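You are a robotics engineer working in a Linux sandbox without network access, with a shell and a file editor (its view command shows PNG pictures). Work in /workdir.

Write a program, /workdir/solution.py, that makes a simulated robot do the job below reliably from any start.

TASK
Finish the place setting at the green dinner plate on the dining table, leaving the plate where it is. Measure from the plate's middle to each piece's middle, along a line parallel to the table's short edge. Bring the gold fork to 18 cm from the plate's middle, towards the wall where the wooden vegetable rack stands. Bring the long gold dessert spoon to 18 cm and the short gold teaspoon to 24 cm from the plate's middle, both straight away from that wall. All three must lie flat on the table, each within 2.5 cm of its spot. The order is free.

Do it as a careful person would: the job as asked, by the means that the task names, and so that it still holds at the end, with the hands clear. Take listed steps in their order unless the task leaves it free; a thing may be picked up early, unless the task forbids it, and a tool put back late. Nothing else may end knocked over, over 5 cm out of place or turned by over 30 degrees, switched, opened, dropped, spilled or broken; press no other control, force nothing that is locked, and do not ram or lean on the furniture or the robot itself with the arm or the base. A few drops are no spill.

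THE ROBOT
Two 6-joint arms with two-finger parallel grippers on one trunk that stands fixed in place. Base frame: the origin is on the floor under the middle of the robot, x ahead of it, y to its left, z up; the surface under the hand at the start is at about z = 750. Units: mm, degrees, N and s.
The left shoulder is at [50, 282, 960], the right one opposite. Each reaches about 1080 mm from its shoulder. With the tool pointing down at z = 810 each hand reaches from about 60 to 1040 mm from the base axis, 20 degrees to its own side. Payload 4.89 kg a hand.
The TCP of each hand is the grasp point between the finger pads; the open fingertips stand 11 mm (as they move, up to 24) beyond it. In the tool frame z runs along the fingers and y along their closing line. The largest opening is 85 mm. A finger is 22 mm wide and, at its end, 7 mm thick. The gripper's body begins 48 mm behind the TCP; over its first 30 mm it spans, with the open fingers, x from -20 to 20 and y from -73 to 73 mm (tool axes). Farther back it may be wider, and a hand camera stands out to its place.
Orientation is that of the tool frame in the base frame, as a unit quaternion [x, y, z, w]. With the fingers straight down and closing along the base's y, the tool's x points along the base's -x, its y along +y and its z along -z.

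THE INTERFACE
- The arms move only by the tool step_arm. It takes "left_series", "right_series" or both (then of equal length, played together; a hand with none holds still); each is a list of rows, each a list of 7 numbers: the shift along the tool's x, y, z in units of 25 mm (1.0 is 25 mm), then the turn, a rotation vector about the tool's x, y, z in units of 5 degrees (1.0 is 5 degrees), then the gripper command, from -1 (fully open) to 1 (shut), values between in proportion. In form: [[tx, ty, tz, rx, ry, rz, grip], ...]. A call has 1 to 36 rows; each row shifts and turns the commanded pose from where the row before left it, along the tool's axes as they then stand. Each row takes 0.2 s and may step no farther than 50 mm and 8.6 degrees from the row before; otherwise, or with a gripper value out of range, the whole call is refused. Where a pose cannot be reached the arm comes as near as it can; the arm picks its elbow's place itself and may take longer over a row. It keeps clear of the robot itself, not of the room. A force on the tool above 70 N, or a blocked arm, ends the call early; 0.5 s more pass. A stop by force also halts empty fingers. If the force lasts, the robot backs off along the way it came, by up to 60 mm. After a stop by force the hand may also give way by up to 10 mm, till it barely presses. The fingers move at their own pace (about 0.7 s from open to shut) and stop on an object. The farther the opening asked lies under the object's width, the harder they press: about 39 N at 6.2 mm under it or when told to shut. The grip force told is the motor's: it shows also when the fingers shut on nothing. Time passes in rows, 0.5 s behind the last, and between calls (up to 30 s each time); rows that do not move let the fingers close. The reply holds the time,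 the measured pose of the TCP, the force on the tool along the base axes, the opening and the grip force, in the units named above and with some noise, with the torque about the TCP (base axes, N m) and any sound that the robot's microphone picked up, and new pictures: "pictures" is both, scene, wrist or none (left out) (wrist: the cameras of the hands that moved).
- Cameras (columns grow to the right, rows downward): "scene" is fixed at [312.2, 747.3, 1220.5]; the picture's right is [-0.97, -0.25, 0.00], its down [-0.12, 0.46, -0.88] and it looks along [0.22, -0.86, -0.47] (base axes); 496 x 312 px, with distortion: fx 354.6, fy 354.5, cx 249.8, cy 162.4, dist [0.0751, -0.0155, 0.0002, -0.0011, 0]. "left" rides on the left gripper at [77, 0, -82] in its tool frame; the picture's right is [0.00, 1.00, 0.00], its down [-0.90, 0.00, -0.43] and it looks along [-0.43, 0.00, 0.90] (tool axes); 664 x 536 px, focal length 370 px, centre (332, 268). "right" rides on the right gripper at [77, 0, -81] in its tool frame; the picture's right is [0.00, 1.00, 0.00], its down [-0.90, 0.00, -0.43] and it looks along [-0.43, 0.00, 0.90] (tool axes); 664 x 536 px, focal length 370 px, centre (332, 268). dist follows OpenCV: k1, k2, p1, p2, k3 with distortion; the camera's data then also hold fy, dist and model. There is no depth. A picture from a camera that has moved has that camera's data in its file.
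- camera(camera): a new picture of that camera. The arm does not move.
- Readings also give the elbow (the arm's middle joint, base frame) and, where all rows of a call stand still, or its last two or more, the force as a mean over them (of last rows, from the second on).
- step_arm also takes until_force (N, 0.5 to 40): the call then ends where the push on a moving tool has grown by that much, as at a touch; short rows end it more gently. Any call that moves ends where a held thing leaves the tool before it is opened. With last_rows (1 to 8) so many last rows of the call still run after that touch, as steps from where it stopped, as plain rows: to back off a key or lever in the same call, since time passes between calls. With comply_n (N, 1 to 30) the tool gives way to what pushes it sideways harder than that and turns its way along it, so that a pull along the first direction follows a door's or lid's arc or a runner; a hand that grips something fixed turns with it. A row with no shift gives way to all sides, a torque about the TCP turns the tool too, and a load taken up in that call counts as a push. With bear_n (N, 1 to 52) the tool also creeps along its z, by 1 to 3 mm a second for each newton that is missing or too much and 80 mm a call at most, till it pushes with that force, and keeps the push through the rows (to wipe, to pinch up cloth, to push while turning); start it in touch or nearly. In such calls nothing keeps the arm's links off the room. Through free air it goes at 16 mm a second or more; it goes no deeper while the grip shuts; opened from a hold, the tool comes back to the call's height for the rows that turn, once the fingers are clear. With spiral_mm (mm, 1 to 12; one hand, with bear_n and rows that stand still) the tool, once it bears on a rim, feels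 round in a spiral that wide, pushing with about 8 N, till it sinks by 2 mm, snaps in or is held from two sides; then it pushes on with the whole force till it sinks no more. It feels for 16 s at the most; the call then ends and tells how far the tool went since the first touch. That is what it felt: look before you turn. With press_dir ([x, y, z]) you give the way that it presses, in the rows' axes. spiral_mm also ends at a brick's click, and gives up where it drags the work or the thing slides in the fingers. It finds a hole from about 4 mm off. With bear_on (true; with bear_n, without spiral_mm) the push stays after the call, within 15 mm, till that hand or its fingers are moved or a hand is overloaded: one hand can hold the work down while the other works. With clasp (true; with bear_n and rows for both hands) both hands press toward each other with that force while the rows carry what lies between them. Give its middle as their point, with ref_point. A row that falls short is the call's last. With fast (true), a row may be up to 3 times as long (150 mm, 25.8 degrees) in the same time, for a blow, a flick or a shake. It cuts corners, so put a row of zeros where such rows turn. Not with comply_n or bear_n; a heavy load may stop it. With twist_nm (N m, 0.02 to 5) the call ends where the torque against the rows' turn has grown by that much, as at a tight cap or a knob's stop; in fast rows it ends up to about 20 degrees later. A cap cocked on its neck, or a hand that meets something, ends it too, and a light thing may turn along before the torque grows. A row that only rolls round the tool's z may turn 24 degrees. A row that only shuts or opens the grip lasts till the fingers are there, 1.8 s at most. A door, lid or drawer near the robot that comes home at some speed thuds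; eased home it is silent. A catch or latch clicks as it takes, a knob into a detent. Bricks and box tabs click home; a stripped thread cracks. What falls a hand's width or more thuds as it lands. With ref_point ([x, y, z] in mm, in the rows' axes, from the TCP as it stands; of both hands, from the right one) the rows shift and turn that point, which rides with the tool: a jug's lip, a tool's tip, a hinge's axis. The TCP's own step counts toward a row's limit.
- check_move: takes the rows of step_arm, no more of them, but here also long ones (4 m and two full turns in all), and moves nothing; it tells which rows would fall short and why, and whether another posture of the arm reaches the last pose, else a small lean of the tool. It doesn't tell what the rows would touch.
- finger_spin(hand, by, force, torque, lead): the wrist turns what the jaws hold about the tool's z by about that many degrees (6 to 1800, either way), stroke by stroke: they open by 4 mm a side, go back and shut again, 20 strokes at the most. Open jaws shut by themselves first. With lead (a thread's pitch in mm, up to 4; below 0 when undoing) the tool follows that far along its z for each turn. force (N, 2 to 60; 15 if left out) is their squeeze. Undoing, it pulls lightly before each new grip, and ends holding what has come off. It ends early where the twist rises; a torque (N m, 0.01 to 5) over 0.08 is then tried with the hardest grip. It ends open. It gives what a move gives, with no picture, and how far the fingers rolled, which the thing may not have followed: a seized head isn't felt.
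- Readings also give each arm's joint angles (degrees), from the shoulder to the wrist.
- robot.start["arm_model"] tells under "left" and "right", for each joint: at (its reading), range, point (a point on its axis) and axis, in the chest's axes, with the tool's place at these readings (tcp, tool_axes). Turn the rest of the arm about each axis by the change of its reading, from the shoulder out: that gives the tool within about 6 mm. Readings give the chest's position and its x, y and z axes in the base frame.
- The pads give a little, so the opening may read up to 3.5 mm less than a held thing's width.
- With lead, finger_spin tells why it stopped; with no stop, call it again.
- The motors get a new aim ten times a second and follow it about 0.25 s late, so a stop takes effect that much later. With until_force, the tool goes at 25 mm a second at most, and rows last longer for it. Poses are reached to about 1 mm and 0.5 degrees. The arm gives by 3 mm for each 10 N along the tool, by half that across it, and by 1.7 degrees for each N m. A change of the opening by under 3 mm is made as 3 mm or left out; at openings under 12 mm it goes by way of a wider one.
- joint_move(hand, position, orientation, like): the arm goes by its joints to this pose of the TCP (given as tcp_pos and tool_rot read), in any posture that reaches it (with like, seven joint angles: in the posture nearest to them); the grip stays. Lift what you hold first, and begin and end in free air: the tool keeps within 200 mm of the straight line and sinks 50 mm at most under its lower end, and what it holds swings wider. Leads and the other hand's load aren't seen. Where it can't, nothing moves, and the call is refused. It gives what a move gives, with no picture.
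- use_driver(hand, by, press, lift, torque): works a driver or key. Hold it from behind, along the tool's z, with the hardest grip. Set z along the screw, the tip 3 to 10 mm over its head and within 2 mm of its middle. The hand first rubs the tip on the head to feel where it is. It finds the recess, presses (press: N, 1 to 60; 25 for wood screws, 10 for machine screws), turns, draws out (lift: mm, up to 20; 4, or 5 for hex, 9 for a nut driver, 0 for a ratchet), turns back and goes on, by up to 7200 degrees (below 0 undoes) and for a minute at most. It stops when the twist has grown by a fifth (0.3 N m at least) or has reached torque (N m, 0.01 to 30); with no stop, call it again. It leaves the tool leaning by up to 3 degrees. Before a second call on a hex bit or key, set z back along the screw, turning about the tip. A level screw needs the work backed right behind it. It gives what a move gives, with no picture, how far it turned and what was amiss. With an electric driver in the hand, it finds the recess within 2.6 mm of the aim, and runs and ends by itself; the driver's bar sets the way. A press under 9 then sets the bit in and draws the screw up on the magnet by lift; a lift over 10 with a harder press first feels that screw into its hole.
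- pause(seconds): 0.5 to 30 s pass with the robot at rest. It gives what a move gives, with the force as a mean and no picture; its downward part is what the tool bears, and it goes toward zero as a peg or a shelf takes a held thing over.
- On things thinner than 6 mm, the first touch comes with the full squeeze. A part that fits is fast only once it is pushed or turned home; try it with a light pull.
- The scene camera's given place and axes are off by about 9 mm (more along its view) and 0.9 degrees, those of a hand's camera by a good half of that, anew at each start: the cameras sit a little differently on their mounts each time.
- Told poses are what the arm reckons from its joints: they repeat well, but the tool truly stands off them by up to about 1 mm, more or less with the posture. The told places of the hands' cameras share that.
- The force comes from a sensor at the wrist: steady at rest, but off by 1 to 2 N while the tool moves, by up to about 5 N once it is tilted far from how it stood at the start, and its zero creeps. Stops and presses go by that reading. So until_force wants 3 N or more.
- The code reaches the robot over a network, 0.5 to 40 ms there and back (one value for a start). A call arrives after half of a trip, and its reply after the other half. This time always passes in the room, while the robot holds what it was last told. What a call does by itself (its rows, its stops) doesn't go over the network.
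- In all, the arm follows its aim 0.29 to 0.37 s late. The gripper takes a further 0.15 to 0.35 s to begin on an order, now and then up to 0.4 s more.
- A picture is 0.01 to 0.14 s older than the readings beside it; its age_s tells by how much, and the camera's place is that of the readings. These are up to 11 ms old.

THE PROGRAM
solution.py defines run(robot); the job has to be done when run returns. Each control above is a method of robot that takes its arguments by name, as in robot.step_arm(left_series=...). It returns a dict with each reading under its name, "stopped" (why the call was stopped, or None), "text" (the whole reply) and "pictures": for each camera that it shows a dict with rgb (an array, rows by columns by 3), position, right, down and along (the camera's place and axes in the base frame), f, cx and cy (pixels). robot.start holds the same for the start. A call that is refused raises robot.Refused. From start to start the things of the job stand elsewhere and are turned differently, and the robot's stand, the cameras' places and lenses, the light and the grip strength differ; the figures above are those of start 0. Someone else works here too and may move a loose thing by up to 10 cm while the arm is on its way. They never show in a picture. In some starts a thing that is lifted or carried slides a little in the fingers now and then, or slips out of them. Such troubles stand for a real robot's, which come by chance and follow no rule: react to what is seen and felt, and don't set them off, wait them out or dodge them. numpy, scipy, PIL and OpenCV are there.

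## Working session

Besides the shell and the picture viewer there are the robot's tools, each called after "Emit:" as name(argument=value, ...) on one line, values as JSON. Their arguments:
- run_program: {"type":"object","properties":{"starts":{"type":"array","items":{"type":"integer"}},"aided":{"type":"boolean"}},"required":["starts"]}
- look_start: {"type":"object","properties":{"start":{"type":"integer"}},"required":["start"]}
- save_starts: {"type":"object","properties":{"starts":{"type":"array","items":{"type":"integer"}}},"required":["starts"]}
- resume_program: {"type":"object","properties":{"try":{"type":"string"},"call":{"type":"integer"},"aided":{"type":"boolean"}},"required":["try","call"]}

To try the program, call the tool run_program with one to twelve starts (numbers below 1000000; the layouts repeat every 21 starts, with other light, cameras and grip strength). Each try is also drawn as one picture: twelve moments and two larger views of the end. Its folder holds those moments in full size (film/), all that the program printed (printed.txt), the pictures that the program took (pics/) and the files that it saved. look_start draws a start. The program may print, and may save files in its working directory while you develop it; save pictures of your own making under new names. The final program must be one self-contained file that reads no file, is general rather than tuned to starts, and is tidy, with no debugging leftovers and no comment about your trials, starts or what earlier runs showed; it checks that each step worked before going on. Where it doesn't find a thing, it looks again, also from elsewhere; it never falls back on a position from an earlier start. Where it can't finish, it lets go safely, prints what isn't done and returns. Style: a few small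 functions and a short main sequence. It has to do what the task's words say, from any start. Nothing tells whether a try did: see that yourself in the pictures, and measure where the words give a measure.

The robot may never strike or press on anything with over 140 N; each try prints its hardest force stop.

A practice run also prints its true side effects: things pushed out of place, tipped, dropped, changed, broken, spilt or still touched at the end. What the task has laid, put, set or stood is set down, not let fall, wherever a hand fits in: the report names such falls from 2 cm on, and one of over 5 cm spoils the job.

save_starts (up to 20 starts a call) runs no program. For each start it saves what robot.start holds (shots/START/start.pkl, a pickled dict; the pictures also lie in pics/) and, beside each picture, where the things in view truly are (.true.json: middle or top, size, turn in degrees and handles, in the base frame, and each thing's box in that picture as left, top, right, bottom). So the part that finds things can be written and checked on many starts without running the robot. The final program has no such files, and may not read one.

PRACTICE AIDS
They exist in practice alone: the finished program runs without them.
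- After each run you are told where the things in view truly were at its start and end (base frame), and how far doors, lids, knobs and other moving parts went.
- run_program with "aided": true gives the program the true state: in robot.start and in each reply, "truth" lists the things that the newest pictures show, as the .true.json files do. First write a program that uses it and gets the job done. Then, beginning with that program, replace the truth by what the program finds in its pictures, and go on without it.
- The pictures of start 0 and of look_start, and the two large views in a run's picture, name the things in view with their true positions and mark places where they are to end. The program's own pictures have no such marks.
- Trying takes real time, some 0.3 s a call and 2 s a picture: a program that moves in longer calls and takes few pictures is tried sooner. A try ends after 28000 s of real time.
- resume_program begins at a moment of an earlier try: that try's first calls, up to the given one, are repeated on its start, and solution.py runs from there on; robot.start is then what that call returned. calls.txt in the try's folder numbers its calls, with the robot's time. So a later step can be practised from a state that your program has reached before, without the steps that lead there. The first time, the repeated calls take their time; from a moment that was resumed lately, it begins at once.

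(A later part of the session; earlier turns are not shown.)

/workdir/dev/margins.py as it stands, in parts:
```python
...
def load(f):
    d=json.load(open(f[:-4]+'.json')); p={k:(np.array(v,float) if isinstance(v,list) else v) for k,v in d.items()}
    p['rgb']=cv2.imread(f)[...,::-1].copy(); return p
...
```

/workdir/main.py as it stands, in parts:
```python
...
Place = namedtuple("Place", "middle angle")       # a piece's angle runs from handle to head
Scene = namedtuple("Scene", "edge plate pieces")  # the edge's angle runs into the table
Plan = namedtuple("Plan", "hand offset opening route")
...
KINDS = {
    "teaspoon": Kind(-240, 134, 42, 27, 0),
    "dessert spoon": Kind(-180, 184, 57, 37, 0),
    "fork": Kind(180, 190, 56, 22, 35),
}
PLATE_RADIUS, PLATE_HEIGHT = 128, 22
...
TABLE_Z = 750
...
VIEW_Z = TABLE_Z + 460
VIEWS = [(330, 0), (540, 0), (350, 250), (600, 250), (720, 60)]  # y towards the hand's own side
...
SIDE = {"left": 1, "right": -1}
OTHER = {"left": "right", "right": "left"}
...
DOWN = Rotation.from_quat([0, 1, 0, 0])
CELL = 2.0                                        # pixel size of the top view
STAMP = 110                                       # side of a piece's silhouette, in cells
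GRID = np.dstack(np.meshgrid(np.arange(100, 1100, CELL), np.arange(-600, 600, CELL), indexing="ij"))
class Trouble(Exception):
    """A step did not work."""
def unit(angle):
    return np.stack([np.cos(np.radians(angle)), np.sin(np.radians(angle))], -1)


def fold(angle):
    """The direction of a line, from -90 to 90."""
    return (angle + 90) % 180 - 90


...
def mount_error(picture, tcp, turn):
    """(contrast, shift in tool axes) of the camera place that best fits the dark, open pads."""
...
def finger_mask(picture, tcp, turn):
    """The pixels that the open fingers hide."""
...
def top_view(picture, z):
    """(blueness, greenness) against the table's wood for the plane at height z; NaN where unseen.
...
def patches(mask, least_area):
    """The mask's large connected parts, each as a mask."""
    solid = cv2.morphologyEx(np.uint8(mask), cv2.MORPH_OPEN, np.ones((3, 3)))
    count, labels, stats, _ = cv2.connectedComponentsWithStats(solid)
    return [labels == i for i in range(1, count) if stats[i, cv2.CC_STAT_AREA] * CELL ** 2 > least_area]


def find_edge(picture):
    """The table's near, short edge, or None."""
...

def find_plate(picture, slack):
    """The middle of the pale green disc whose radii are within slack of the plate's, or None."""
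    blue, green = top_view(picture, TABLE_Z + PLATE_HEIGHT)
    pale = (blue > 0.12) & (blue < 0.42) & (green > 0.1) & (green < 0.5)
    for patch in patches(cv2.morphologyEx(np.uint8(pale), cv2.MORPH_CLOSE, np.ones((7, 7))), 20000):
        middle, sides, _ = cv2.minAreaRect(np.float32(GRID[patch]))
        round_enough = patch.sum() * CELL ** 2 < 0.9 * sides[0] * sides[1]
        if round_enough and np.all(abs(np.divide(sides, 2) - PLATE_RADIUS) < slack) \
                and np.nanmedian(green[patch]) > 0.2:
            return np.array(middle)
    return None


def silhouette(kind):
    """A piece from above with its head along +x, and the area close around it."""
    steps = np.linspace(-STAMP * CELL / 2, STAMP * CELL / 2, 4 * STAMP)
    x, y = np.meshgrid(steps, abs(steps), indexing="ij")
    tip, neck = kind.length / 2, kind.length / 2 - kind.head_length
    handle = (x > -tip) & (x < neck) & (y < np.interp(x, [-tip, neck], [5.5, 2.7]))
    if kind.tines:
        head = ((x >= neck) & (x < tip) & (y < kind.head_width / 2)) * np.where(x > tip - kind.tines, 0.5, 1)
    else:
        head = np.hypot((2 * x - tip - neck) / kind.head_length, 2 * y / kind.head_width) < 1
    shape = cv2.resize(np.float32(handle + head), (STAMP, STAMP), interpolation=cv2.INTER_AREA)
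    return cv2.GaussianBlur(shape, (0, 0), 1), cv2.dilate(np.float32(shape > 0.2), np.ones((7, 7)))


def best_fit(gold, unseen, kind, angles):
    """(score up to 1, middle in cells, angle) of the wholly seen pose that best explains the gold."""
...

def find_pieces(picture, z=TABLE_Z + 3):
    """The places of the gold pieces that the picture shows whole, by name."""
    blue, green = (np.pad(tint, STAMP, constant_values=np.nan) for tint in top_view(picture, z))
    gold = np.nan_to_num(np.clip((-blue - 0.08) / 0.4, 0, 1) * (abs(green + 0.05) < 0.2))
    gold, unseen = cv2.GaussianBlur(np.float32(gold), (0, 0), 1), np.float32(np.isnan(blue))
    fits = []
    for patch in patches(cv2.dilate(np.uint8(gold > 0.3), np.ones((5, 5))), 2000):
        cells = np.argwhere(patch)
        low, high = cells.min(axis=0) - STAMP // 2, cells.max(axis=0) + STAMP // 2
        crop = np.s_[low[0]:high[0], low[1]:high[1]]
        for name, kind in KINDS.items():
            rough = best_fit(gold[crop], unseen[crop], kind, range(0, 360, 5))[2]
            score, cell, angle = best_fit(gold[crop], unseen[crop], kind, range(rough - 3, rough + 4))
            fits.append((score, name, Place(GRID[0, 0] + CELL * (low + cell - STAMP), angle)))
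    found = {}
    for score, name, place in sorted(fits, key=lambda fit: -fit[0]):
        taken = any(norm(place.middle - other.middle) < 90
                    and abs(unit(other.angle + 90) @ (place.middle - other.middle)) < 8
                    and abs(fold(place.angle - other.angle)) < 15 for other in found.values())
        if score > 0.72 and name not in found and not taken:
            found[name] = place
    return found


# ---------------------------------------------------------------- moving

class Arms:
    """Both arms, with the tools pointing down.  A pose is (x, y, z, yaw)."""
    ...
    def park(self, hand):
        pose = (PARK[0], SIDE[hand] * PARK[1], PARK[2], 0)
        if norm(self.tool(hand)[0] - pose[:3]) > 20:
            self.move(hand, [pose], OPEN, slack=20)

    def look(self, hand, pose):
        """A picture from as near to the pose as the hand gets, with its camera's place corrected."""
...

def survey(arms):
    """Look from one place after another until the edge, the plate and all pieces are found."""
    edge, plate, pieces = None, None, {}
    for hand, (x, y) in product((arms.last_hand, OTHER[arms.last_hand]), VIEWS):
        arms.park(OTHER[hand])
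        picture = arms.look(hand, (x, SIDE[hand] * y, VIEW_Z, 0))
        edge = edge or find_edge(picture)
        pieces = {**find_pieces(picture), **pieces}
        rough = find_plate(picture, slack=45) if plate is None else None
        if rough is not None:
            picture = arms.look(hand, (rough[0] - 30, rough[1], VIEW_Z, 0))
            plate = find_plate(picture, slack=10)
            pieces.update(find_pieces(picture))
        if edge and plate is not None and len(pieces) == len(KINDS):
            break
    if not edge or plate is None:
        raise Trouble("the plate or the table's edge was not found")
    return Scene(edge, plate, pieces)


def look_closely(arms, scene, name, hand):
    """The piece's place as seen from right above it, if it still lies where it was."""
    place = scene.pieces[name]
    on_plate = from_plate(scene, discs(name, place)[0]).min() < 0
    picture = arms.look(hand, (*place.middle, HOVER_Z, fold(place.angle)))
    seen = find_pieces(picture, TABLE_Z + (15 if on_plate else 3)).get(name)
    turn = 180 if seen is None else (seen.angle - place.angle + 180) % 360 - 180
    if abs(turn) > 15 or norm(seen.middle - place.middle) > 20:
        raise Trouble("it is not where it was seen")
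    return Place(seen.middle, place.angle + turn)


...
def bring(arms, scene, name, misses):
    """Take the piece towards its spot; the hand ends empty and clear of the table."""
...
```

```bash
cd /workdir && cat > dev/cache.py <<'EOF'
import sys,glob,json,os,pickle
sys.path.insert(0,'/workdir'); sys.path.insert(0,'/workdir/dev')
import numpy as np, cv2
from multiprocessing import Pool
import main as M
from margins import load
from scipy.spatial.transform import Rotation
def one(run):
    out=[]; mount={h:(0.4,(0,0,0)) for h in M.SIDE}; rel={}
    for f in sorted(glob.glob(run+'/pics/*.png')):
        n,hand=os.path.basename(f)[:-4].split('_')
        if hand=='scene': continue
        p=load(f); C=np.array([p['right'],p['down'],p['along']]).T
        if n=='000': rel[hand]=M.DOWN.as_matrix().T@C; continue
        R=C@rel[hand].T; turn=Rotation.from_matrix(R)
        tcp=p['position']-R@np.array([77,0,-81.5])
        mount[hand]=max(mount[hand],M.mount_error(p,tcp,turn))
        p['position']=p['position']+turn.apply(mount[hand][1]); p['hidden']=M.finger_mask(p,tcp,turn)
        p.update(n=n,hand=hand,tcp=tcp,run=os.path.basename(run)); out.append(p)
    pickle.dump(out,open(run+'/cache.pkl','wb'))
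if __name__=='__main__':
    with Pool(2) as P: P.map(one,[r for a in sys.argv[1:] for r in glob.glob(a)],1)
EOF
time python dev/cache.py 'runs/02[123]_start*'
cat > dev/plate_ev.py <<'EOF'
import sys,glob,json,pickle
sys.path.insert(0,'/workdir')
import numpy as np, cv2
from numpy.linalg import norm
from multiprocessing import Pool
import main as M
cv2.setNumThreads(1)
def cands(p,blo,bhi,glo):
    blue,green=M.top_view(p,772)
    pale=(blue>blo)&(blue<bhi)&(green>glo)&(green<0.5)
    out=[]
    for patch in M.patches(cv2.morphologyEx(np.uint8(pale),cv2.MORPH_CLOSE,np.ones((7,7))),20000):
        middle,sides,_=cv2.minAreaRect(np.float32(M.GRID[patch]))
        out.append((np.array(middle),np.divide(sides,2),patch.sum()*4/sides[0]/sides[1],np.nanmedian(green[patch]),np.nanmedian(blue[patch])))
    return out
def one(run):
    D=json.load(open(run+'/margins.json')); med=np.median([d['fine'] for d in D if d['fine']],axis=0)
    res=[]
    for p in pickle.load(open(run+'/cache.pkl','rb')):
        if p['tcp'][2]<1100: continue
        for glo in (0.1,0.04):
            for c in cands(p,0.12,0.42,glo):
                ok=c[2]<0.9 and np.all(abs(c[1]-128)<45)
                res.append((p['run'],p['n'],glo,norm(c[0]-med)<40,ok,*c[0],*c[1],*c[2:],(p['rgb'][...,0]>250).mean()))
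    return res
if __name__=='__main__':
    with Pool(2) as P: R=sum(P.map(one,glob.glob('runs/02[123]_start*'),1),[])
    for glo in (0.1,0.04):
        T=[r for r in R if r[2]==glo and r[3]]; F=[r for r in R if r[2]==glo and not r[3] and r[4]]
        print(glo,'true',len(T),'shape ok',sum(r[4] for r in T),'false',len(F))
        print(' radii',np.percentile([r[7:9] for r in T],[0,1,50,99,100]),'fill',np.percentile([r[9] for r in T],[0,50,100]).round(2),'green',np.percentile([r[10] for r in T],[0,1,5,50,100]).round(2),'blue',np.percentile([r[11] for r in T],[0,1,5,50,100]).round(2))
        for r in sorted(T,key=lambda r:r[10])[:5]+F[:12]: print('  ',*r[:5],np.round(r[5:],2).tolist())
EOF
time python dev/plate_ev.py
```

```text
0.1 true 344 shape ok 344 false 2
 radii [116.44001007 126.         128.         130.10763748 132.        ] fill [0.78 0.8  0.81] green [0.14 0.21 0.25 0.26 0.27] blue [0.24 0.24 0.25 0.27 0.28]
   022_start1008 082 0.1 True True [581.0, -99.0, 127.0, 127.0, 0.78, 0.14, 0.26, 0.57]
   022_start1008 079 0.1 True True [582.0, -100.0, 126.0, 126.0, 0.79, 0.14, 0.25, 0.63]
   023_start52020 076 0.1 True True [646.0, -44.0, 126.0, 126.0, 0.81, 0.2, 0.25, 0.42]
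   022_start1008 076 0.1 True True [580.0, -100.0, 128.0, 128.0, 0.8, 0.21, 0.25, 0.45]
   022_start1008 084 0.1 True True [569.36, -103.1, 116.44, 130.24, 0.8, 0.21, 0.25, 0.32]
   021_start16 050 0.1 False True [546.94, 427.76, 170.37, 87.21, 0.62, 0.15, 0.33, 0.0]
   022_start1008 084 0.1 False True [343.0, 509.0, 89.0, 111.0, 0.6, 0.11, 0.3, 0.32]
0.04 true 344 shape ok 344 false 1
 radii [116.72000885 127.         128.61707306 131.         131.23452759] fill [0.79 0.8  0.8 ] green [0.13 0.21 0.25 0.26 0.27] blue [0.24 0.24 0.25 0.27 0.28]
   022_start1008 082 0.04 True True [582.0, -100.0, 128.0, 128.0, 0.8, 0.13, 0.25, 0.57]
   022_start1008 079 0.04 True True [582.0, -100.0, 128.0, 128.0, 0.8, 0.14, 0.25, 0.63]
   023_start52020 076 0.04 True True [647.0, -44.0, 128.0, 127.0, 0.8, 0.2, 0.25, 0.42]
   022_start1008 076 0.04 True True [581.0, -101.0, 129.0, 129.0, 0.79, 0.21, 0.25, 0.45]
   022_start1008 084 0.04 True True [569.17, -103.45, 116.72, 130.52, 0.8, 0.21, 0.25, 0.32]
   021_start24 004 0.04 False True [608.0, 492.0, 106.0, 172.0, 0.62, 0.16, 0.32, 0.0]
real	0m51.945s
user	1m12.539s
sys	0m23.650s

real	0m27.007s
user	0m44.619s
sys	0m7.717s
```

```bash
cd /workdir && python - <<'EOF'
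s=open('main.py').read()
old=s[s.index("def find_plate"):s.index("def silhouette")]
new='''def find_plate(picture, slack):
    """The middle of the pale green disc whose radii are within slack of the plate's, or None."""
    blue, green = top_view(picture, TABLE_Z + PLATE_HEIGHT)
    pale = (blue > 0.12) & (blue < 0.42) & (green > 0) & (green < 0.5)
    for patch in patches(cv2.morphologyEx(np.uint8(pale), cv2.MORPH_CLOSE, np.ones((7, 7))), 20000):
        middle, sides, _ = cv2.minAreaRect(np.float32(GRID[patch]))
        is_round = abs(patch.sum() * CELL ** 2 / np.prod(sides) - np.pi / 4) < 0.06
        if is_round and np.all(abs(np.divide(sides, 2) - PLATE_RADIUS) < slack):
            return np.array(middle)
    return None


'''
open('main.py','w').write(s.replace(old,new))
EOF
cat > dev/plate_ev2.py <<'EOF'
import sys,glob,json,pickle
sys.path.insert(0,'/workdir'); sys.path.insert(0,'/workdir/dev')
import numpy as np, cv2
from numpy.linalg import norm
from multiprocessing import Pool
from collections import Counter
import main as M, main_v1 as V
cv2.setNumThreads(1)
def one(run):
    D=json.load(open(run+'/margins.json')); med=np.median([d['fine'] for d in D if d['fine']],axis=0)
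    c=Counter()
    ps=[p for p in pickle.load(open(run+'/cache.pkl','rb')) if p['tcp'][2]>1100]
    for p in ps[:2]+ps[-2:]:
        for gain in (0.5,1,1.3,1.6):
            q=dict(p,rgb=np.uint8(np.clip(p['rgb']*gain,0,255))); sat=min(int((q['rgb'][...,0]>250).mean()*5),3)
            key=('dark' if gain<1 else 'sat%d'%(sat*20))
            for nm,m in (('old',V),('new',M)):
                r=m.find_plate(q,45)
                c[key,nm,'none' if r is None else 'ok' if norm(r-med)<16 else 'BAD']+=1
            if abs(p['tcp'][0]-330)<5:
                e=M.find_edge(q); c[key,'edge','none' if not e else 'ok' if abs(e.angle)<2 else 'BAD']+=1
    return c
if __name__=='__main__':
    with Pool(2) as P: C=sum(P.map(one,glob.glob('runs/02[123]_start*'),1),Counter())
    for k in sorted(C): print(k,C[k])
EOF
time python dev/plate_ev2.py
```

```text
('dark', 'edge', 'ok') 70
('dark', 'new', 'ok') 144
('dark', 'old', 'ok') 144
('sat0', 'edge', 'ok') 103
('sat0', 'new', 'ok') 201
('sat0', 'old', 'ok') 201
('sat20', 'edge', 'ok') 20
('sat20', 'new', 'ok') 42
('sat20', 'old', 'ok') 42
('sat40', 'edge', 'ok') 51
('sat40', 'new', 'none') 3
('sat40', 'new', 'ok') 74
('sat40', 'old', 'none') 51
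('sat40', 'old', 'ok') 26
('sat60', 'edge', 'ok') 36
('sat60', 'new', 'none') 41
('sat60', 'new', 'ok') 71
('sat60', 'old', 'none') 112
real	0m53.928s
user	1m30.002s
sys	0m13.228s
```

```bash
cd /workdir && python - <<'EOF'
s=open('main.py').read()
old=s[s.index("def find_pieces"):s.index("# ---------------------------------------------------------------- moving")]
new='''def sightings(picture, z=TABLE_Z + 3):
    """Every good fit of a piece's silhouette to the gold in the picture."""
    blue, green = (np.pad(tint, STAMP, constant_values=np.nan) for tint in top_view(picture, z))
    gold = np.nan_to_num(np.clip((-blue - 0.08) / 0.4, 0, 1) * (abs(green + 0.05) < 0.2))
    gold, unseen = cv2.GaussianBlur(np.float32(gold), (0, 0), 1), np.float32(np.isnan(blue))
    fits = []
    for patch in patches(cv2.dilate(np.uint8(gold > 0.3), np.ones((5, 5))), 2000):
        cells = np.argwhere(patch)
        low, high = cells.min(axis=0) - STAMP // 2, cells.max(axis=0) + STAMP // 2
        crop = np.s_[low[0]:high[0], low[1]:high[1]]
        for name, kind in KINDS.items():
            rough = best_fit(gold[crop], unseen[crop], kind, range(0, 360, 5))[2]
            score, cell, angle = best_fit(gold[crop], unseen[crop], kind, range(rough - 3, rough + 4))
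            fits.append(Fit(score, name, Place(GRID[0, 0] + CELL * (low + cell - STAMP), angle)))
    return [fit for fit in fits if fit.score > 0.72]


def identify(fits):
    """The pieces' places by name: the best fits first, and never two names for one piece."""
    found = {}
    for _, name, place in sorted(fits, key=lambda fit: -fit.score):
        taken = any(norm(place.middle - other.middle) < 90
                    and abs(unit(other.angle + 90) @ (place.middle - other.middle)) < 8
                    and abs(fold(place.angle - other.angle)) < 15 for other in found.values())
        if name not in found and not taken:
            found[name] = place
    return found


'''
s=s.replace(old,new)
s=s.replace('''Scene = namedtuple("Scene", "edge plate pieces")''','''Fit = namedtuple("Fit", "score name place")
Scene = namedtuple("Scene", "edge plate pieces")''')
old=s[s.index("def survey"):s.index("def look_closely")]
new='''def survey(arms):
    """Look from one place after another until the edge, the plate and all pieces are found."""
    edge, plate, fits = None, None, []
    for hand, (x, y) in product((arms.last_hand, OTHER[arms.last_hand]), VIEWS):
        arms.park(OTHER[hand])
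        picture = arms.look(hand, (x, SIDE[hand] * y, VIEW_Z, 0))
        edge = edge or find_edge(picture)
        fits += sightings(picture)
        rough = find_plate(picture, slack=45) if plate is None else None
        if rough is not None:
            picture = arms.look(hand, (rough[0] - 30, rough[1], VIEW_Z, 0))
            plate = find_plate(picture, slack=10)
            # Within one picture the camera's errors cancel, so favour what is seen with the plate.
            fits += [fit._replace(score=fit.score + 0.05) for fit in sightings(picture)]
        if edge and plate is not None and len(identify(fits)) == len(KINDS):
            break
    if not edge or plate is None:
        raise Trouble("the plate or the table's edge was not found")
    return Scene(edge, plate, identify(fits))


'''
s=s.replace(old,new)
s=s.replace("seen = find_pieces(picture, TABLE_Z + (15 if on_plate else 3)).get(name)","seen = identify(sightings(picture, TABLE_Z + (15 if on_plate else 3))).get(name)")
open('main.py','w').write(s)
EOF
grep -n find_pieces main.py; cat > dev/survey_ev.py <<'EOF'
import sys,glob,json,pickle
sys.path.insert(0,'/workdir'); sys.path.insert(0,'/workdir/dev')
import numpy as np, cv2
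from numpy.linalg import norm
from multiprocessing import Pool
import main as M
cv2.setNumThreads(1)
def one(run):
    D={d['n']:d for d in json.load(open(run+'/margins.json'))}
    ps=pickle.load(open(run+'/cache.pkl','rb')); out=[]; n=0
    for a,b in zip(ps,ps[1:]):
        if a['tcp'][2]>1100 and b['tcp'][2]>1100 and abs(a['tcp'][0]-330)<5:
            new=M.identify(M.sightings(a)+[f._replace(score=f.score+0.05) for f in M.sightings(b)])
            old={**D[a['n']]['pcs'],**D[b['n']]['pcs']}; n+=1
            for k in M.KINDS:
                if (k in new)!=(k[:4] in old) or (k in new and norm(new[k].middle-old[k[:4]][:2])>1):
                    out.append((run,a['n'],k,new.get(k),old.get(k[:4])))
            pl=M.find_plate(b,10)
            if pl is None or (D[b['n']]['fine'] and norm(pl-D[b['n']]['fine'])>2.5): out.append((run,b['n'],'plate',pl,D[b['n']]['fine']))
    return n,out
if __name__=='__main__':
    with Pool(2) as P: R=P.map(one,glob.glob('runs/02[123]_start*'),1)
    print(sum(r[0] for r in R),'surveys; differences:')
    for r in R:
        for o in r[1]: print(o)
EOF
time python dev/survey_ev.py
```

```text
170 surveys; differences:
real	8m9.884s
user	16m4.328s
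sys	0m5.287s
```

```bash
cd /workdir && python - <<'EOF'
import json
for s in range(20):
    for c in ('scene','left','right'):
        d=json.load(open(f'shots/{s}/pics/000_{c}.true.json')); d=d if isinstance(d,list) else d['things']
        p=[t['centre'][:2] for t in d if t['name']=='dinner plate']
        if p: print(s,p[0],end='; '); break
EOF
cat > dev/awkward.py <<'EOF'


# ---- test: put pieces in awkward places first, then do the job
_CASES={ # plate -> [(name, dx, dy from the plate, angle)]
 (585,-99):[('teaspoon',0,-240,0),('dessert spoon',0,-215,40)],
 (500,-113):[('dessert spoon',-20,-165,45)],
 (532,-48):[('teaspoon',0,-20,20)],
 (656,-44):[('teaspoon',0,-240,0),('dessert spoon',-20,-140,0)],
 (539,-122):[('teaspoon',0,-240,0),('dessert spoon',10,-213,0)],
 (577,-110):[('fork',0,120,10)],
}
_run1=run
def run(robot):
    global spot,gap
    P=next(t['centre'][:2] for t in robot.start['truth'] if t['name']=='dinner plate')
    case=_CASES[min(_CASES,key=lambda k:norm(np.subtract(k,P)))]
    arms=Arms(robot); spot0,gap0=spot,gap
    for name,dx,dy,ang in case:
        for attempt in range(4):
            scene=survey(arms)
            spot=lambda scene,n:Place(scene.plate+(dx,dy),ang)
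            gap=lambda scene,n,place:np.maximum(gap0(scene,n,place),4)
            try: bring(arms,scene,name,Counter()); break
            except Trouble as e: print('setup',e)
            finally: spot,gap=spot0,gap0
    arms.look(arms.last_hand,(P[0]-30,P[1],VIEW_Z,0))
    print('set up:',[(t['name'][:4],t['centre'],t['yaw'],t['tilt']) for t in arms.state['truth'] if t['name'] in KINDS or t['name']=='dinner plate'],arms.state['time'])
    robot.start=arms.state
    _run1(robot)
EOF
cat main.py dev/hook.py dev/awkward.py > solution.py
```

```text
0 [585.0, -99.0]; 1 [500.0, -113.0]; 2 [532.0, -48.0]; 3 [656.0, -44.0]; 4 [539.0, -122.0]; 5 [515.0, -14.0]; 6 [620.0, 47.0]; 7 [612.0, -1.0]; 8 [555.0, -36.0]; 9 [602.0, 40.0]; 10 [555.0, -9.0]; 11 [618.0, -19.0]; 12 [577.0, -110.0]; 13 [566.0, -60.0]; 14 [784.0, -77.0]; 15 [601.0, -11.0]; 16 [636.0, -52.0]; 17 [532.0, -63.0]; 18 [509.0, -15.0]; 19 [565.0, -112.0]; 
```

Emit:
run_program(starts=[0,1,2,3,4,12], aided=true)

```text
start 0: the program ran to its end; ended at 178 s after 76 calls; force stops 0; side effects: none; picture: runs/024_start0/film.png
truly, at the start (base frame, mm): fork middle [560.0, 230.0, 752.0], turned 105.0 degrees; dessert spoon middle [312.0, 239.0, 753.0], turned -110.0 degrees; teaspoon middle [352.0, -34.0, 753.0], turned 115.0 degrees; pot of basil middle [950.0, 230.0, 875.0], turned 110.0 degrees; dinner plate middle [585.0, -99.0, 762.0], turned 90.0 degrees; orange middle [918.0, -1.0, 799.0], turned 130.0 degrees; mixing bowl middle [950.0, -30.0, 791.0], turned 90.0 degrees
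truly, at the end (base frame, mm): fork middle [587.0, 83.0, 752.0], turned 91.0 degrees; dining table top [950.0, -80.0, 750.0], turned 90.0 degrees; dessert spoon middle [586.0, -276.0, 753.0], turned -90.0 degrees; teaspoon middle [588.0, -338.0, 753.0], turned 90.0 degrees
set up: [('fork', [560.0, 230.0, 752.0], 105.0, 0), ('dess', [585.0, -312.0, 758.0], -50.0, 4), ('teas', [588.0, -338.0, 753.0], 90.0, 0)] 90.5
done: the teaspoon is 2 mm from its spot
done: the dessert spoon is 3 mm from its spot
done: the fork is 3 mm from its spot

start 1: the program ran to its end; ended at 309 s after 135 calls; force stops 0; side effects: none; picture: runs/024_start1/film.png
truly, at the start (base frame, mm): fork middle [560.0, 230.0, 752.0], turned 105.0 degrees; dessert spoon middle [314.0, 229.0, 753.0], turned -110.0 degrees; teaspoon middle [281.0, 76.0, 753.0], turned 115.0 degrees; dinner plate middle [500.0, -113.0, 762.0], turned 90.0 degrees; orange middle [918.0, -1.0, 799.0], turned 130.0 degrees; apple middle [981.0, -56.0, 798.0], turned 90.0 degrees; mixing bowl middle [950.0, -30.0, 791.0], turned 90.0 degrees
truly, at the end (base frame, mm): fork middle [500.0, 65.0, 752.0], turned 90.0 degrees; dining table top [950.0, -80.0, 750.0], turned 90.0 degrees; dessert spoon middle [499.0, -292.0, 753.0], turned -90.0 degrees; teaspoon middle [500.0, -352.0, 753.0], turned 90.0 degrees
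set up: [('fork', [560.0, 230.0, 752.0], 105.0, 0), ('dess', [482.0, -289.0, 753.0], -59.0, 0), ('teas', [281.0, 76.0, 753.0], 115.0, 0)] 50.8
teaspoon: stopped in row 13 (right hand): the held thing left the tool; the commanded pose is now the measured one
fork: stopped in row 3 (left hand): the held thing left the tool; the commanded pose is now the measured one
fork: stopped in row 3 (left hand): the held thing left the tool; the commanded pose is now the measured one
fork: stopped in row 8 (left hand): the held thing left the tool; the commanded pose is now the measured one
done: the teaspoon is 2 mm from its spot
done: the dessert spoon is 2 mm from its spot
done: the fork is 4 mm from its spot

start 2: the program ran to its end; ended at 185 s after 82 calls; force stops 0; side effects: none; picture: runs/024_start2/film.png
truly, at the start (base frame, mm): fork middle [560.0, 230.0, 752.0], turned 105.0 degrees; dining table top [950.0, -80.0, 750.0], turned 90.0 degrees; dessert spoon middle [313.0, 268.0, 753.0], turned -110.0 degrees; teaspoon middle [293.0, -124.0, 753.0], turned 115.0 degrees; dinner plate middle [532.0, -48.0, 762.0], turned 90.0 degrees; orange middle [918.0, -1.0, 799.0], turned 130.0 degrees; mixing bowl middle [950.0, -30.0, 791.0], turned 90.0 degrees; pot of basil middle [950.0, 230.0, 875.0], turned 110.0 degrees; apple middle [981.0, -57.0, 798.0], turned 90.0 degrees
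truly, at the end (base frame, mm): fork middle [533.0, 133.0, 752.0], turned 90.0 degrees; dining table top [950.0, -80.0, 750.0], turned 90.0 degrees; dessert spoon middle [535.0, -228.0, 753.0], turned -90.0 degrees; teaspoon middle [536.0, -287.0, 753.0], turned 90.0 degrees
set up: [('fork', [560.0, 230.0, 752.0], 105.0, 0), ('dess', [313.0, 268.0, 753.0], -110.0, 0), ('teas', [536.0, -68.0, 761.0], 110.0, 0)] 40.4
done: the teaspoon is 5 mm from its spot
done: the dessert spoon is 4 mm from its spot
done: the fork is 2 mm from its spot

start 3: the program ran to its end; ended at 168 s after 75 calls; force stops 0; side effects: none; picture: runs/024_start3/film.png
truly, at the start (base frame, mm): fork middle [610.0, 280.0, 752.0], turned 105.0 degrees; dining table top [1000.0, -30.0, 750.0], turned 90.0 degrees; dessert spoon middle [348.0, 303.0, 753.0], turned -110.0 degrees; teaspoon middle [352.0, 26.0, 753.0], turned 115.0 degrees; dinner plate middle [656.0, -44.0, 762.0], turned 90.0 degrees; pot of basil middle [1000.0, 280.0, 875.0], turned 110.0 degrees
truly, at the end (base frame, mm): fork middle [655.0, 145.0, 752.0], turned 89.0 degrees; dining table top [1000.0, -30.0, 750.0], turned 90.0 degrees; dessert spoon middle [653.0, -215.0, 753.0], turned -90.0 degrees; teaspoon middle [658.0, -282.0, 753.0], turned 90.0 degrees
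set up: [('fork', [610.0, 280.0, 752.0], 105.0, 0), ('dess', [629.0, -183.0, 753.0], -90.0, 0), ('teas', [658.0, -282.0, 753.0], 90.0, 0)] 84.6
done: the teaspoon is 4 mm from its spot
done: the dessert spoon is 3 mm from its spot
done: the fork is 0 mm from its spot

start 4: the program ran to its end; ended at 240 s after 105 calls; force stops 0; side effects: none; picture: runs/024_start4/film.png
truly, at the start (base frame, mm): fork middle [510.0, 230.0, 752.0], turned 105.0 degrees; dessert spoon middle [265.0, 178.0, 753.0], turned -110.0 degrees; teaspoon middle [237.0, 73.0, 753.0], turned 115.0 degrees; dinner plate middle [539.0, -122.0, 762.0], turned 90.0 degrees; pot of basil middle [900.0, 230.0, 875.0], turned 110.0 degrees; orange middle [868.0, -1.0, 799.0], turned 130.0 degrees
truly, at the end (base frame, mm): fork middle [532.0, 56.0, 752.0], turned 90.0 degrees; dining table top [900.0, -80.0, 750.0], turned 90.0 degrees; dessert spoon middle [543.0, -300.0, 753.0], turned -90.0 degrees; teaspoon middle [540.0, -364.0, 753.0], turned 90.0 degrees
set up: [('fork', [510.0, 230.0, 752.0], 105.0, 0), ('dess', [541.0, -335.0, 753.0], -90.0, 0), ('teas', [540.0, -364.0, 753.0], 90.0, 0)] 91.1
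dessert spoon: stopped in row 2 (right hand): the held thing left the tool; the commanded pose is now the measured one
fork: stopped in row 3 (left hand): the held thing left the tool; the commanded pose is now the measured one
done: the teaspoon is 2 mm from its spot
done: the dessert spoon is 6 mm from its spot
done: the fork is 7 mm from its spot

start 12: the program ran to its end; ended at 275 s after 120 calls; force stops 0; side effects: none; picture: runs/024_start12/film.png
truly, at the start (base frame, mm): fork middle [560.0, 230.0, 752.0], turned 105.0 degrees; dining table top [950.0, -80.0, 750.0], turned 90.0 degrees; dessert spoon middle [310.0, 228.0, 753.0], turned -110.0 degrees; teaspoon middle [292.0, -74.0, 753.0], turned 115.0 degrees; dinner plate middle [577.0, -110.0, 762.0], turned 90.0 degrees; pot of basil middle [950.0, 230.0, 875.0], turned 110.0 degrees; orange middle [918.0, -1.0, 799.0], turned 130.0 degrees
truly, at the end (base frame, mm): fork middle [583.0, 56.0, 752.0], turned 90.0 degrees; dining table top [950.0, -80.0, 750.0], turned 90.0 degrees; dessert spoon middle [573.0, -293.0, 753.0], turned -90.0 degrees; teaspoon middle [576.0, -355.0, 753.0], turned 89.0 degrees
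setup the fingers did not get it
set up: [('fork', [580.0, 4.0, 776.0], 100.0, 0), ('dess', [310.0, 228.0, 753.0], -110.0, 0), ('teas', [292.0, -74.0, 753.0], 115.0, 0)] 69.5
teaspoon: stopped in row 7 (right hand): the held thing left the tool; the commanded pose is now the measured one
done: the teaspoon is 8 mm from its spot
done: the dessert spoon is 9 mm from its spot
done: the fork is 7 mm from its spot
```

```bash
cd /workdir && for s in 3 12; do echo == $s; grep -n "TRUTH dinner\|END\|PLAN\|SURVEY" runs/024_start$s/log.txt | cut -c1-200; done; grep -n -B8 -A2 "TRUTH dinner" runs/024_start3/log.txt | cut -c1-150 | head -40;  grep -n -B6 -A2 "TRUTH dinner" runs/024_start12/log.txt | cut -c1-150 | head -40
```

```text
== 3
6:SURVEY t 11.6 edge 279 -0.4 plate [654. -42.] {'fork': ([611.0, 281.0], 195), 'teaspoon': ([349.0, 27.0], 205), 'dessert spoon': ([349.0, 305.0], 341)}
7:PLAN teaspoon right 0 32 [(349.0, 27.0, 205), (439.0, -50.0, 220), (438.0, -204.0, 220), (654.0, -282.0, 180)]
28:SURVEY t 50.1 edge 280 -0.4 plate [653. -42.] {'teaspoon': ([653.0, -279.0], 181), 'fork': ([611.0, 281.0], 195), 'dessert spoon': ([349.0, 305.0], 341)}
29:PLAN dessert spoon right 0 32 [(349.0, 305.0, 341), (401.0, 305.0, 320), (398.0, -181.0, 320), (633.0, -182.0, 360)]
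44:  TRUTH dinner plate [656.0, -42.0, 762.0] -> [657.0, -37.0, 762.0] 91.0 tilt 0
52:SURVEY t 92.9 edge 280 -0.4 plate [654. -35.] {'teaspoon': ([653.0, -279.0], 181), 'fork': ([611.0, 281.0], 195), 'dessert spoon': ([627.0, -181.0], -1)}
53:PLAN dessert spoon right -60 32 [(627.0, -181.0, -1), (653.0, -215.0, 0)]
74:SURVEY t 128.2 edge 279 -0.4 plate [654. -35.] {'dessert spoon': ([651.0, -213.0], -1), 'teaspoon': ([653.0, -279.0], 181), 'fork': ([611.0, 281.0], 195)}
76:PLAN fork left 0 32 [(611.0, 281.0, 195), (656.0, 145.0, 180)]
97:SURVEY t 168.4 edge 280 -0.0 plate [655. -35.] {'dessert spoon': ([653.0, -213.0], -1), 'teaspoon': ([655.0, -279.0], 181), 'fork': ([655.0, 145.0], 179)}
98:END {'teaspoon': (5, 0), 'dessert spoon': (4, 0), 'fork': (3, 0)}
== 12
6:SURVEY t 12.3 edge 228 -0.0 plate [ 572. -111.] {'fork': ([557.0, 227.0], 194), 'teaspoon': ([287.0, -75.0], 205), 'dessert spoon': ([307.0, 225.0], 340)}
8:PLAN fork left 0 32 [(557.0, 227.0, 194), (548.0, 172.0, 180), (548.0, 64.0, 180), (572.0, 9.0, 190)]
21:SURVEY t 41.9 edge 232 0.0 plate [ 577. -116.] {'fork': ([609.0, 173.0], 195), 'teaspoon': ([291.0, -81.0], 206), 'dessert spoon': ([309.0, 221.0], 341)}
22:PLAN fork left 0 32 [(609.0, 173.0, 195), (552.0, 131.0, 180), (552.0, 46.0, 180), (577.0, 4.0, 190)]
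44:SURVEY t 83.1 edge 228 0.0 plate [ 573. -114.] {'teaspoon': ([287.0, -75.0], 205), 'dessert spoon': ([307.0, 225.0], 340), 'fork': ([581.0, 9.0], 189)}
45:PLAN teaspoon right 0 32 [(287.0, -75.0, 205), (388.0, -145.0, 255), (388.0, -284.0, 255), (573.0, -354.0, 180)]
61:SURVEY t 114.6 edge 228 -0.0 plate [ 573. -113.] {'dessert spoon': ([305.0, 227.0], 341), 'teaspoon': ([351.0, -113.0], 249), 'fork': ([581.0, 9.0], 189)}
62:PLAN teaspoon right 0 32 [(351.0, -113.0, 249), (388.0, -173.0, 255), (388.0, -293.0, 255), (573.0, -353.0, 180)]
84:SURVEY t 153.9 edge 228 0.0 plate [ 573. -114.] {'teaspoon': ([569.0, -355.0], 181), 'dessert spoon': ([307.0, 225.0], 340), 'fork': ([581.0, 9.0], 189)}
85:PLAN dessert spoon right 0 32 [(307.0, 225.0, 340), (308.0, 225.0, 285), (308.0, -164.0, 285), (573.0, -294.0, 360)]
106:SURVEY t 200.7 edge 228 0.0 plate [ 573. -114.] {'dessert spoon': ([569.0, -295.0], -1), 'teaspoon': ([569.0, -357.0], 181), 'fork': ([581.0, 9.0], 189)}
108:PLAN fork left -10 32 [(581.0, 9.0, 189), (573.0, 66.0, 180)]
114:  TRUTH dinner plate [577.0, -110.0, 762.0] -> [582.0, -118.0, 762.0] 93.0 tilt 0
129:SURVEY t 238.4 edge 232 0.0 plate [ 583. -124.] {'dessert spoon': ([577.0, -301.0], -1), 'teaspoon': ([577.0, -361.0], 180), 'fork': ([569.0, 57.0], 180)}
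130:PLAN fork left 0 32 [(569.0, 57.0, 180), (583.0, 56.0, 180)]
151:SURVEY t 274.6 edge 232 -0.0 plate [ 582. -124.] {'fork': ([583.0, 49.0], 180), 'dessert spoon': ([575.0, -299.0], -1), 'teaspoon': ([575.0, -361.0], 180)}
152:END {'teaspoon': (7, 0), 'dessert spoon': (10, 0), 'fork': (6, 0)}
36-  t 69.0 right 3 [348.9, 302.1, 806.8] yaw -20 F [0.4, 1.0, -0.8] w 8.0 
37-  TRUTH dessert spoon [348.0, 304.0, 754.0] -> [348.0, 302.0, 786.0] -110.0 tilt 1
38-  t 76.4 right 34 [631.0, -182.7, 808.2] yaw -0 F [0.0, 0.3, -0.3] w 8.0 
39-  TRUTH dessert spoon [348.0, 302.0, 786.0] -> [631.0, -182.0, 788.0] -90.0 tilt 0
40-  t 78.5 right 7 [630.6, -182.9, 786.8] yaw -0 F [0.1, 0.7, -0.8] w 8.0 stopped in row 7 (right hand): the force on the tool changed by as much as 
41-  TRUTH dessert spoon [631.0, -182.0, 788.0] -> [630.0, -183.0, 766.0] -90.0 tilt 0
42-  t 79.8 right 1 [630.3, -183.3, 787.9] yaw -0 F [-0.2, -2.2, 1.5] w 23.7 
43-  TRUTH dessert spoon [630.0, -183.0, 766.0] -> [629.0, -183.0, 753.0] -90.0 tilt 0
44:  TRUTH dinner plate [656.0, -42.0, 762.0] -> [657.0, -37.0, 762.0] 91.0 tilt 0
45-  t 81.6 right 6 [631.7, -181.9, 930.2] yaw -1 F [0.3, 0.7, -0.5] w 23.9 
46-  t 83.6 right 7 [625.4, -44.3, 1209.9] yaw 0 F [0.1, 0.9, -1.4] w 85.3 
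108-PLAN fork left -10 32 [(581.0, 9.0, 189), (573.0, 66.0, 180)]
109-  t 210.8 left 13 [580.5, 8.8, 930.5] yaw 9 F [0.1, 0.6, 0.3] w 85.2 
110-  t 211.8 left 2 [580.7, 8.9, 930.0] yaw 9 F [-0.3, 0.4, 0.2] w 85.2 
111-  t 214.8 left 6 [593.3, 4.5, 807.8] yaw 10 F [-0.1, 0.6, -0.1] w 31.6 
112-  t 216.5 left 7 [592.9, 5.1, 793.9] yaw 10 F [-0.3, -0.2, 0.5] w 31.6 stopped in row 6 (left hand): the force on the tool changed by as much as w
113-  t 217.9 left 1 [592.9, 5.9, 798.1] yaw 10 F [-2.2, 4.8, 10.7] w 8.8 
114:  TRUTH dinner plate [577.0, -110.0, 762.0] -> [582.0, -118.0, 762.0] 93.0 tilt 0
115-  t 218.8 left 1 [593.1, 4.1, 803.9] yaw 10 F [-0.2, 0.4, 0.3] w 8.8 
116-  TRUTH fork [578.0, 3.0, 776.0] -> [578.0, 1.0, 782.0] 100.0 tilt 1
```

```bash
cd /workdir && cp main.py solution.py && cp main.py dev/main_v2.py && python -c "import ast;ast.parse(open('solution.py').read())" && wc -l solution.py && grep -n "truth\|open(\|pickle" solution.py; awk 'length>120' solution.py | wc -l
```

```text
503 solution.py
0
```

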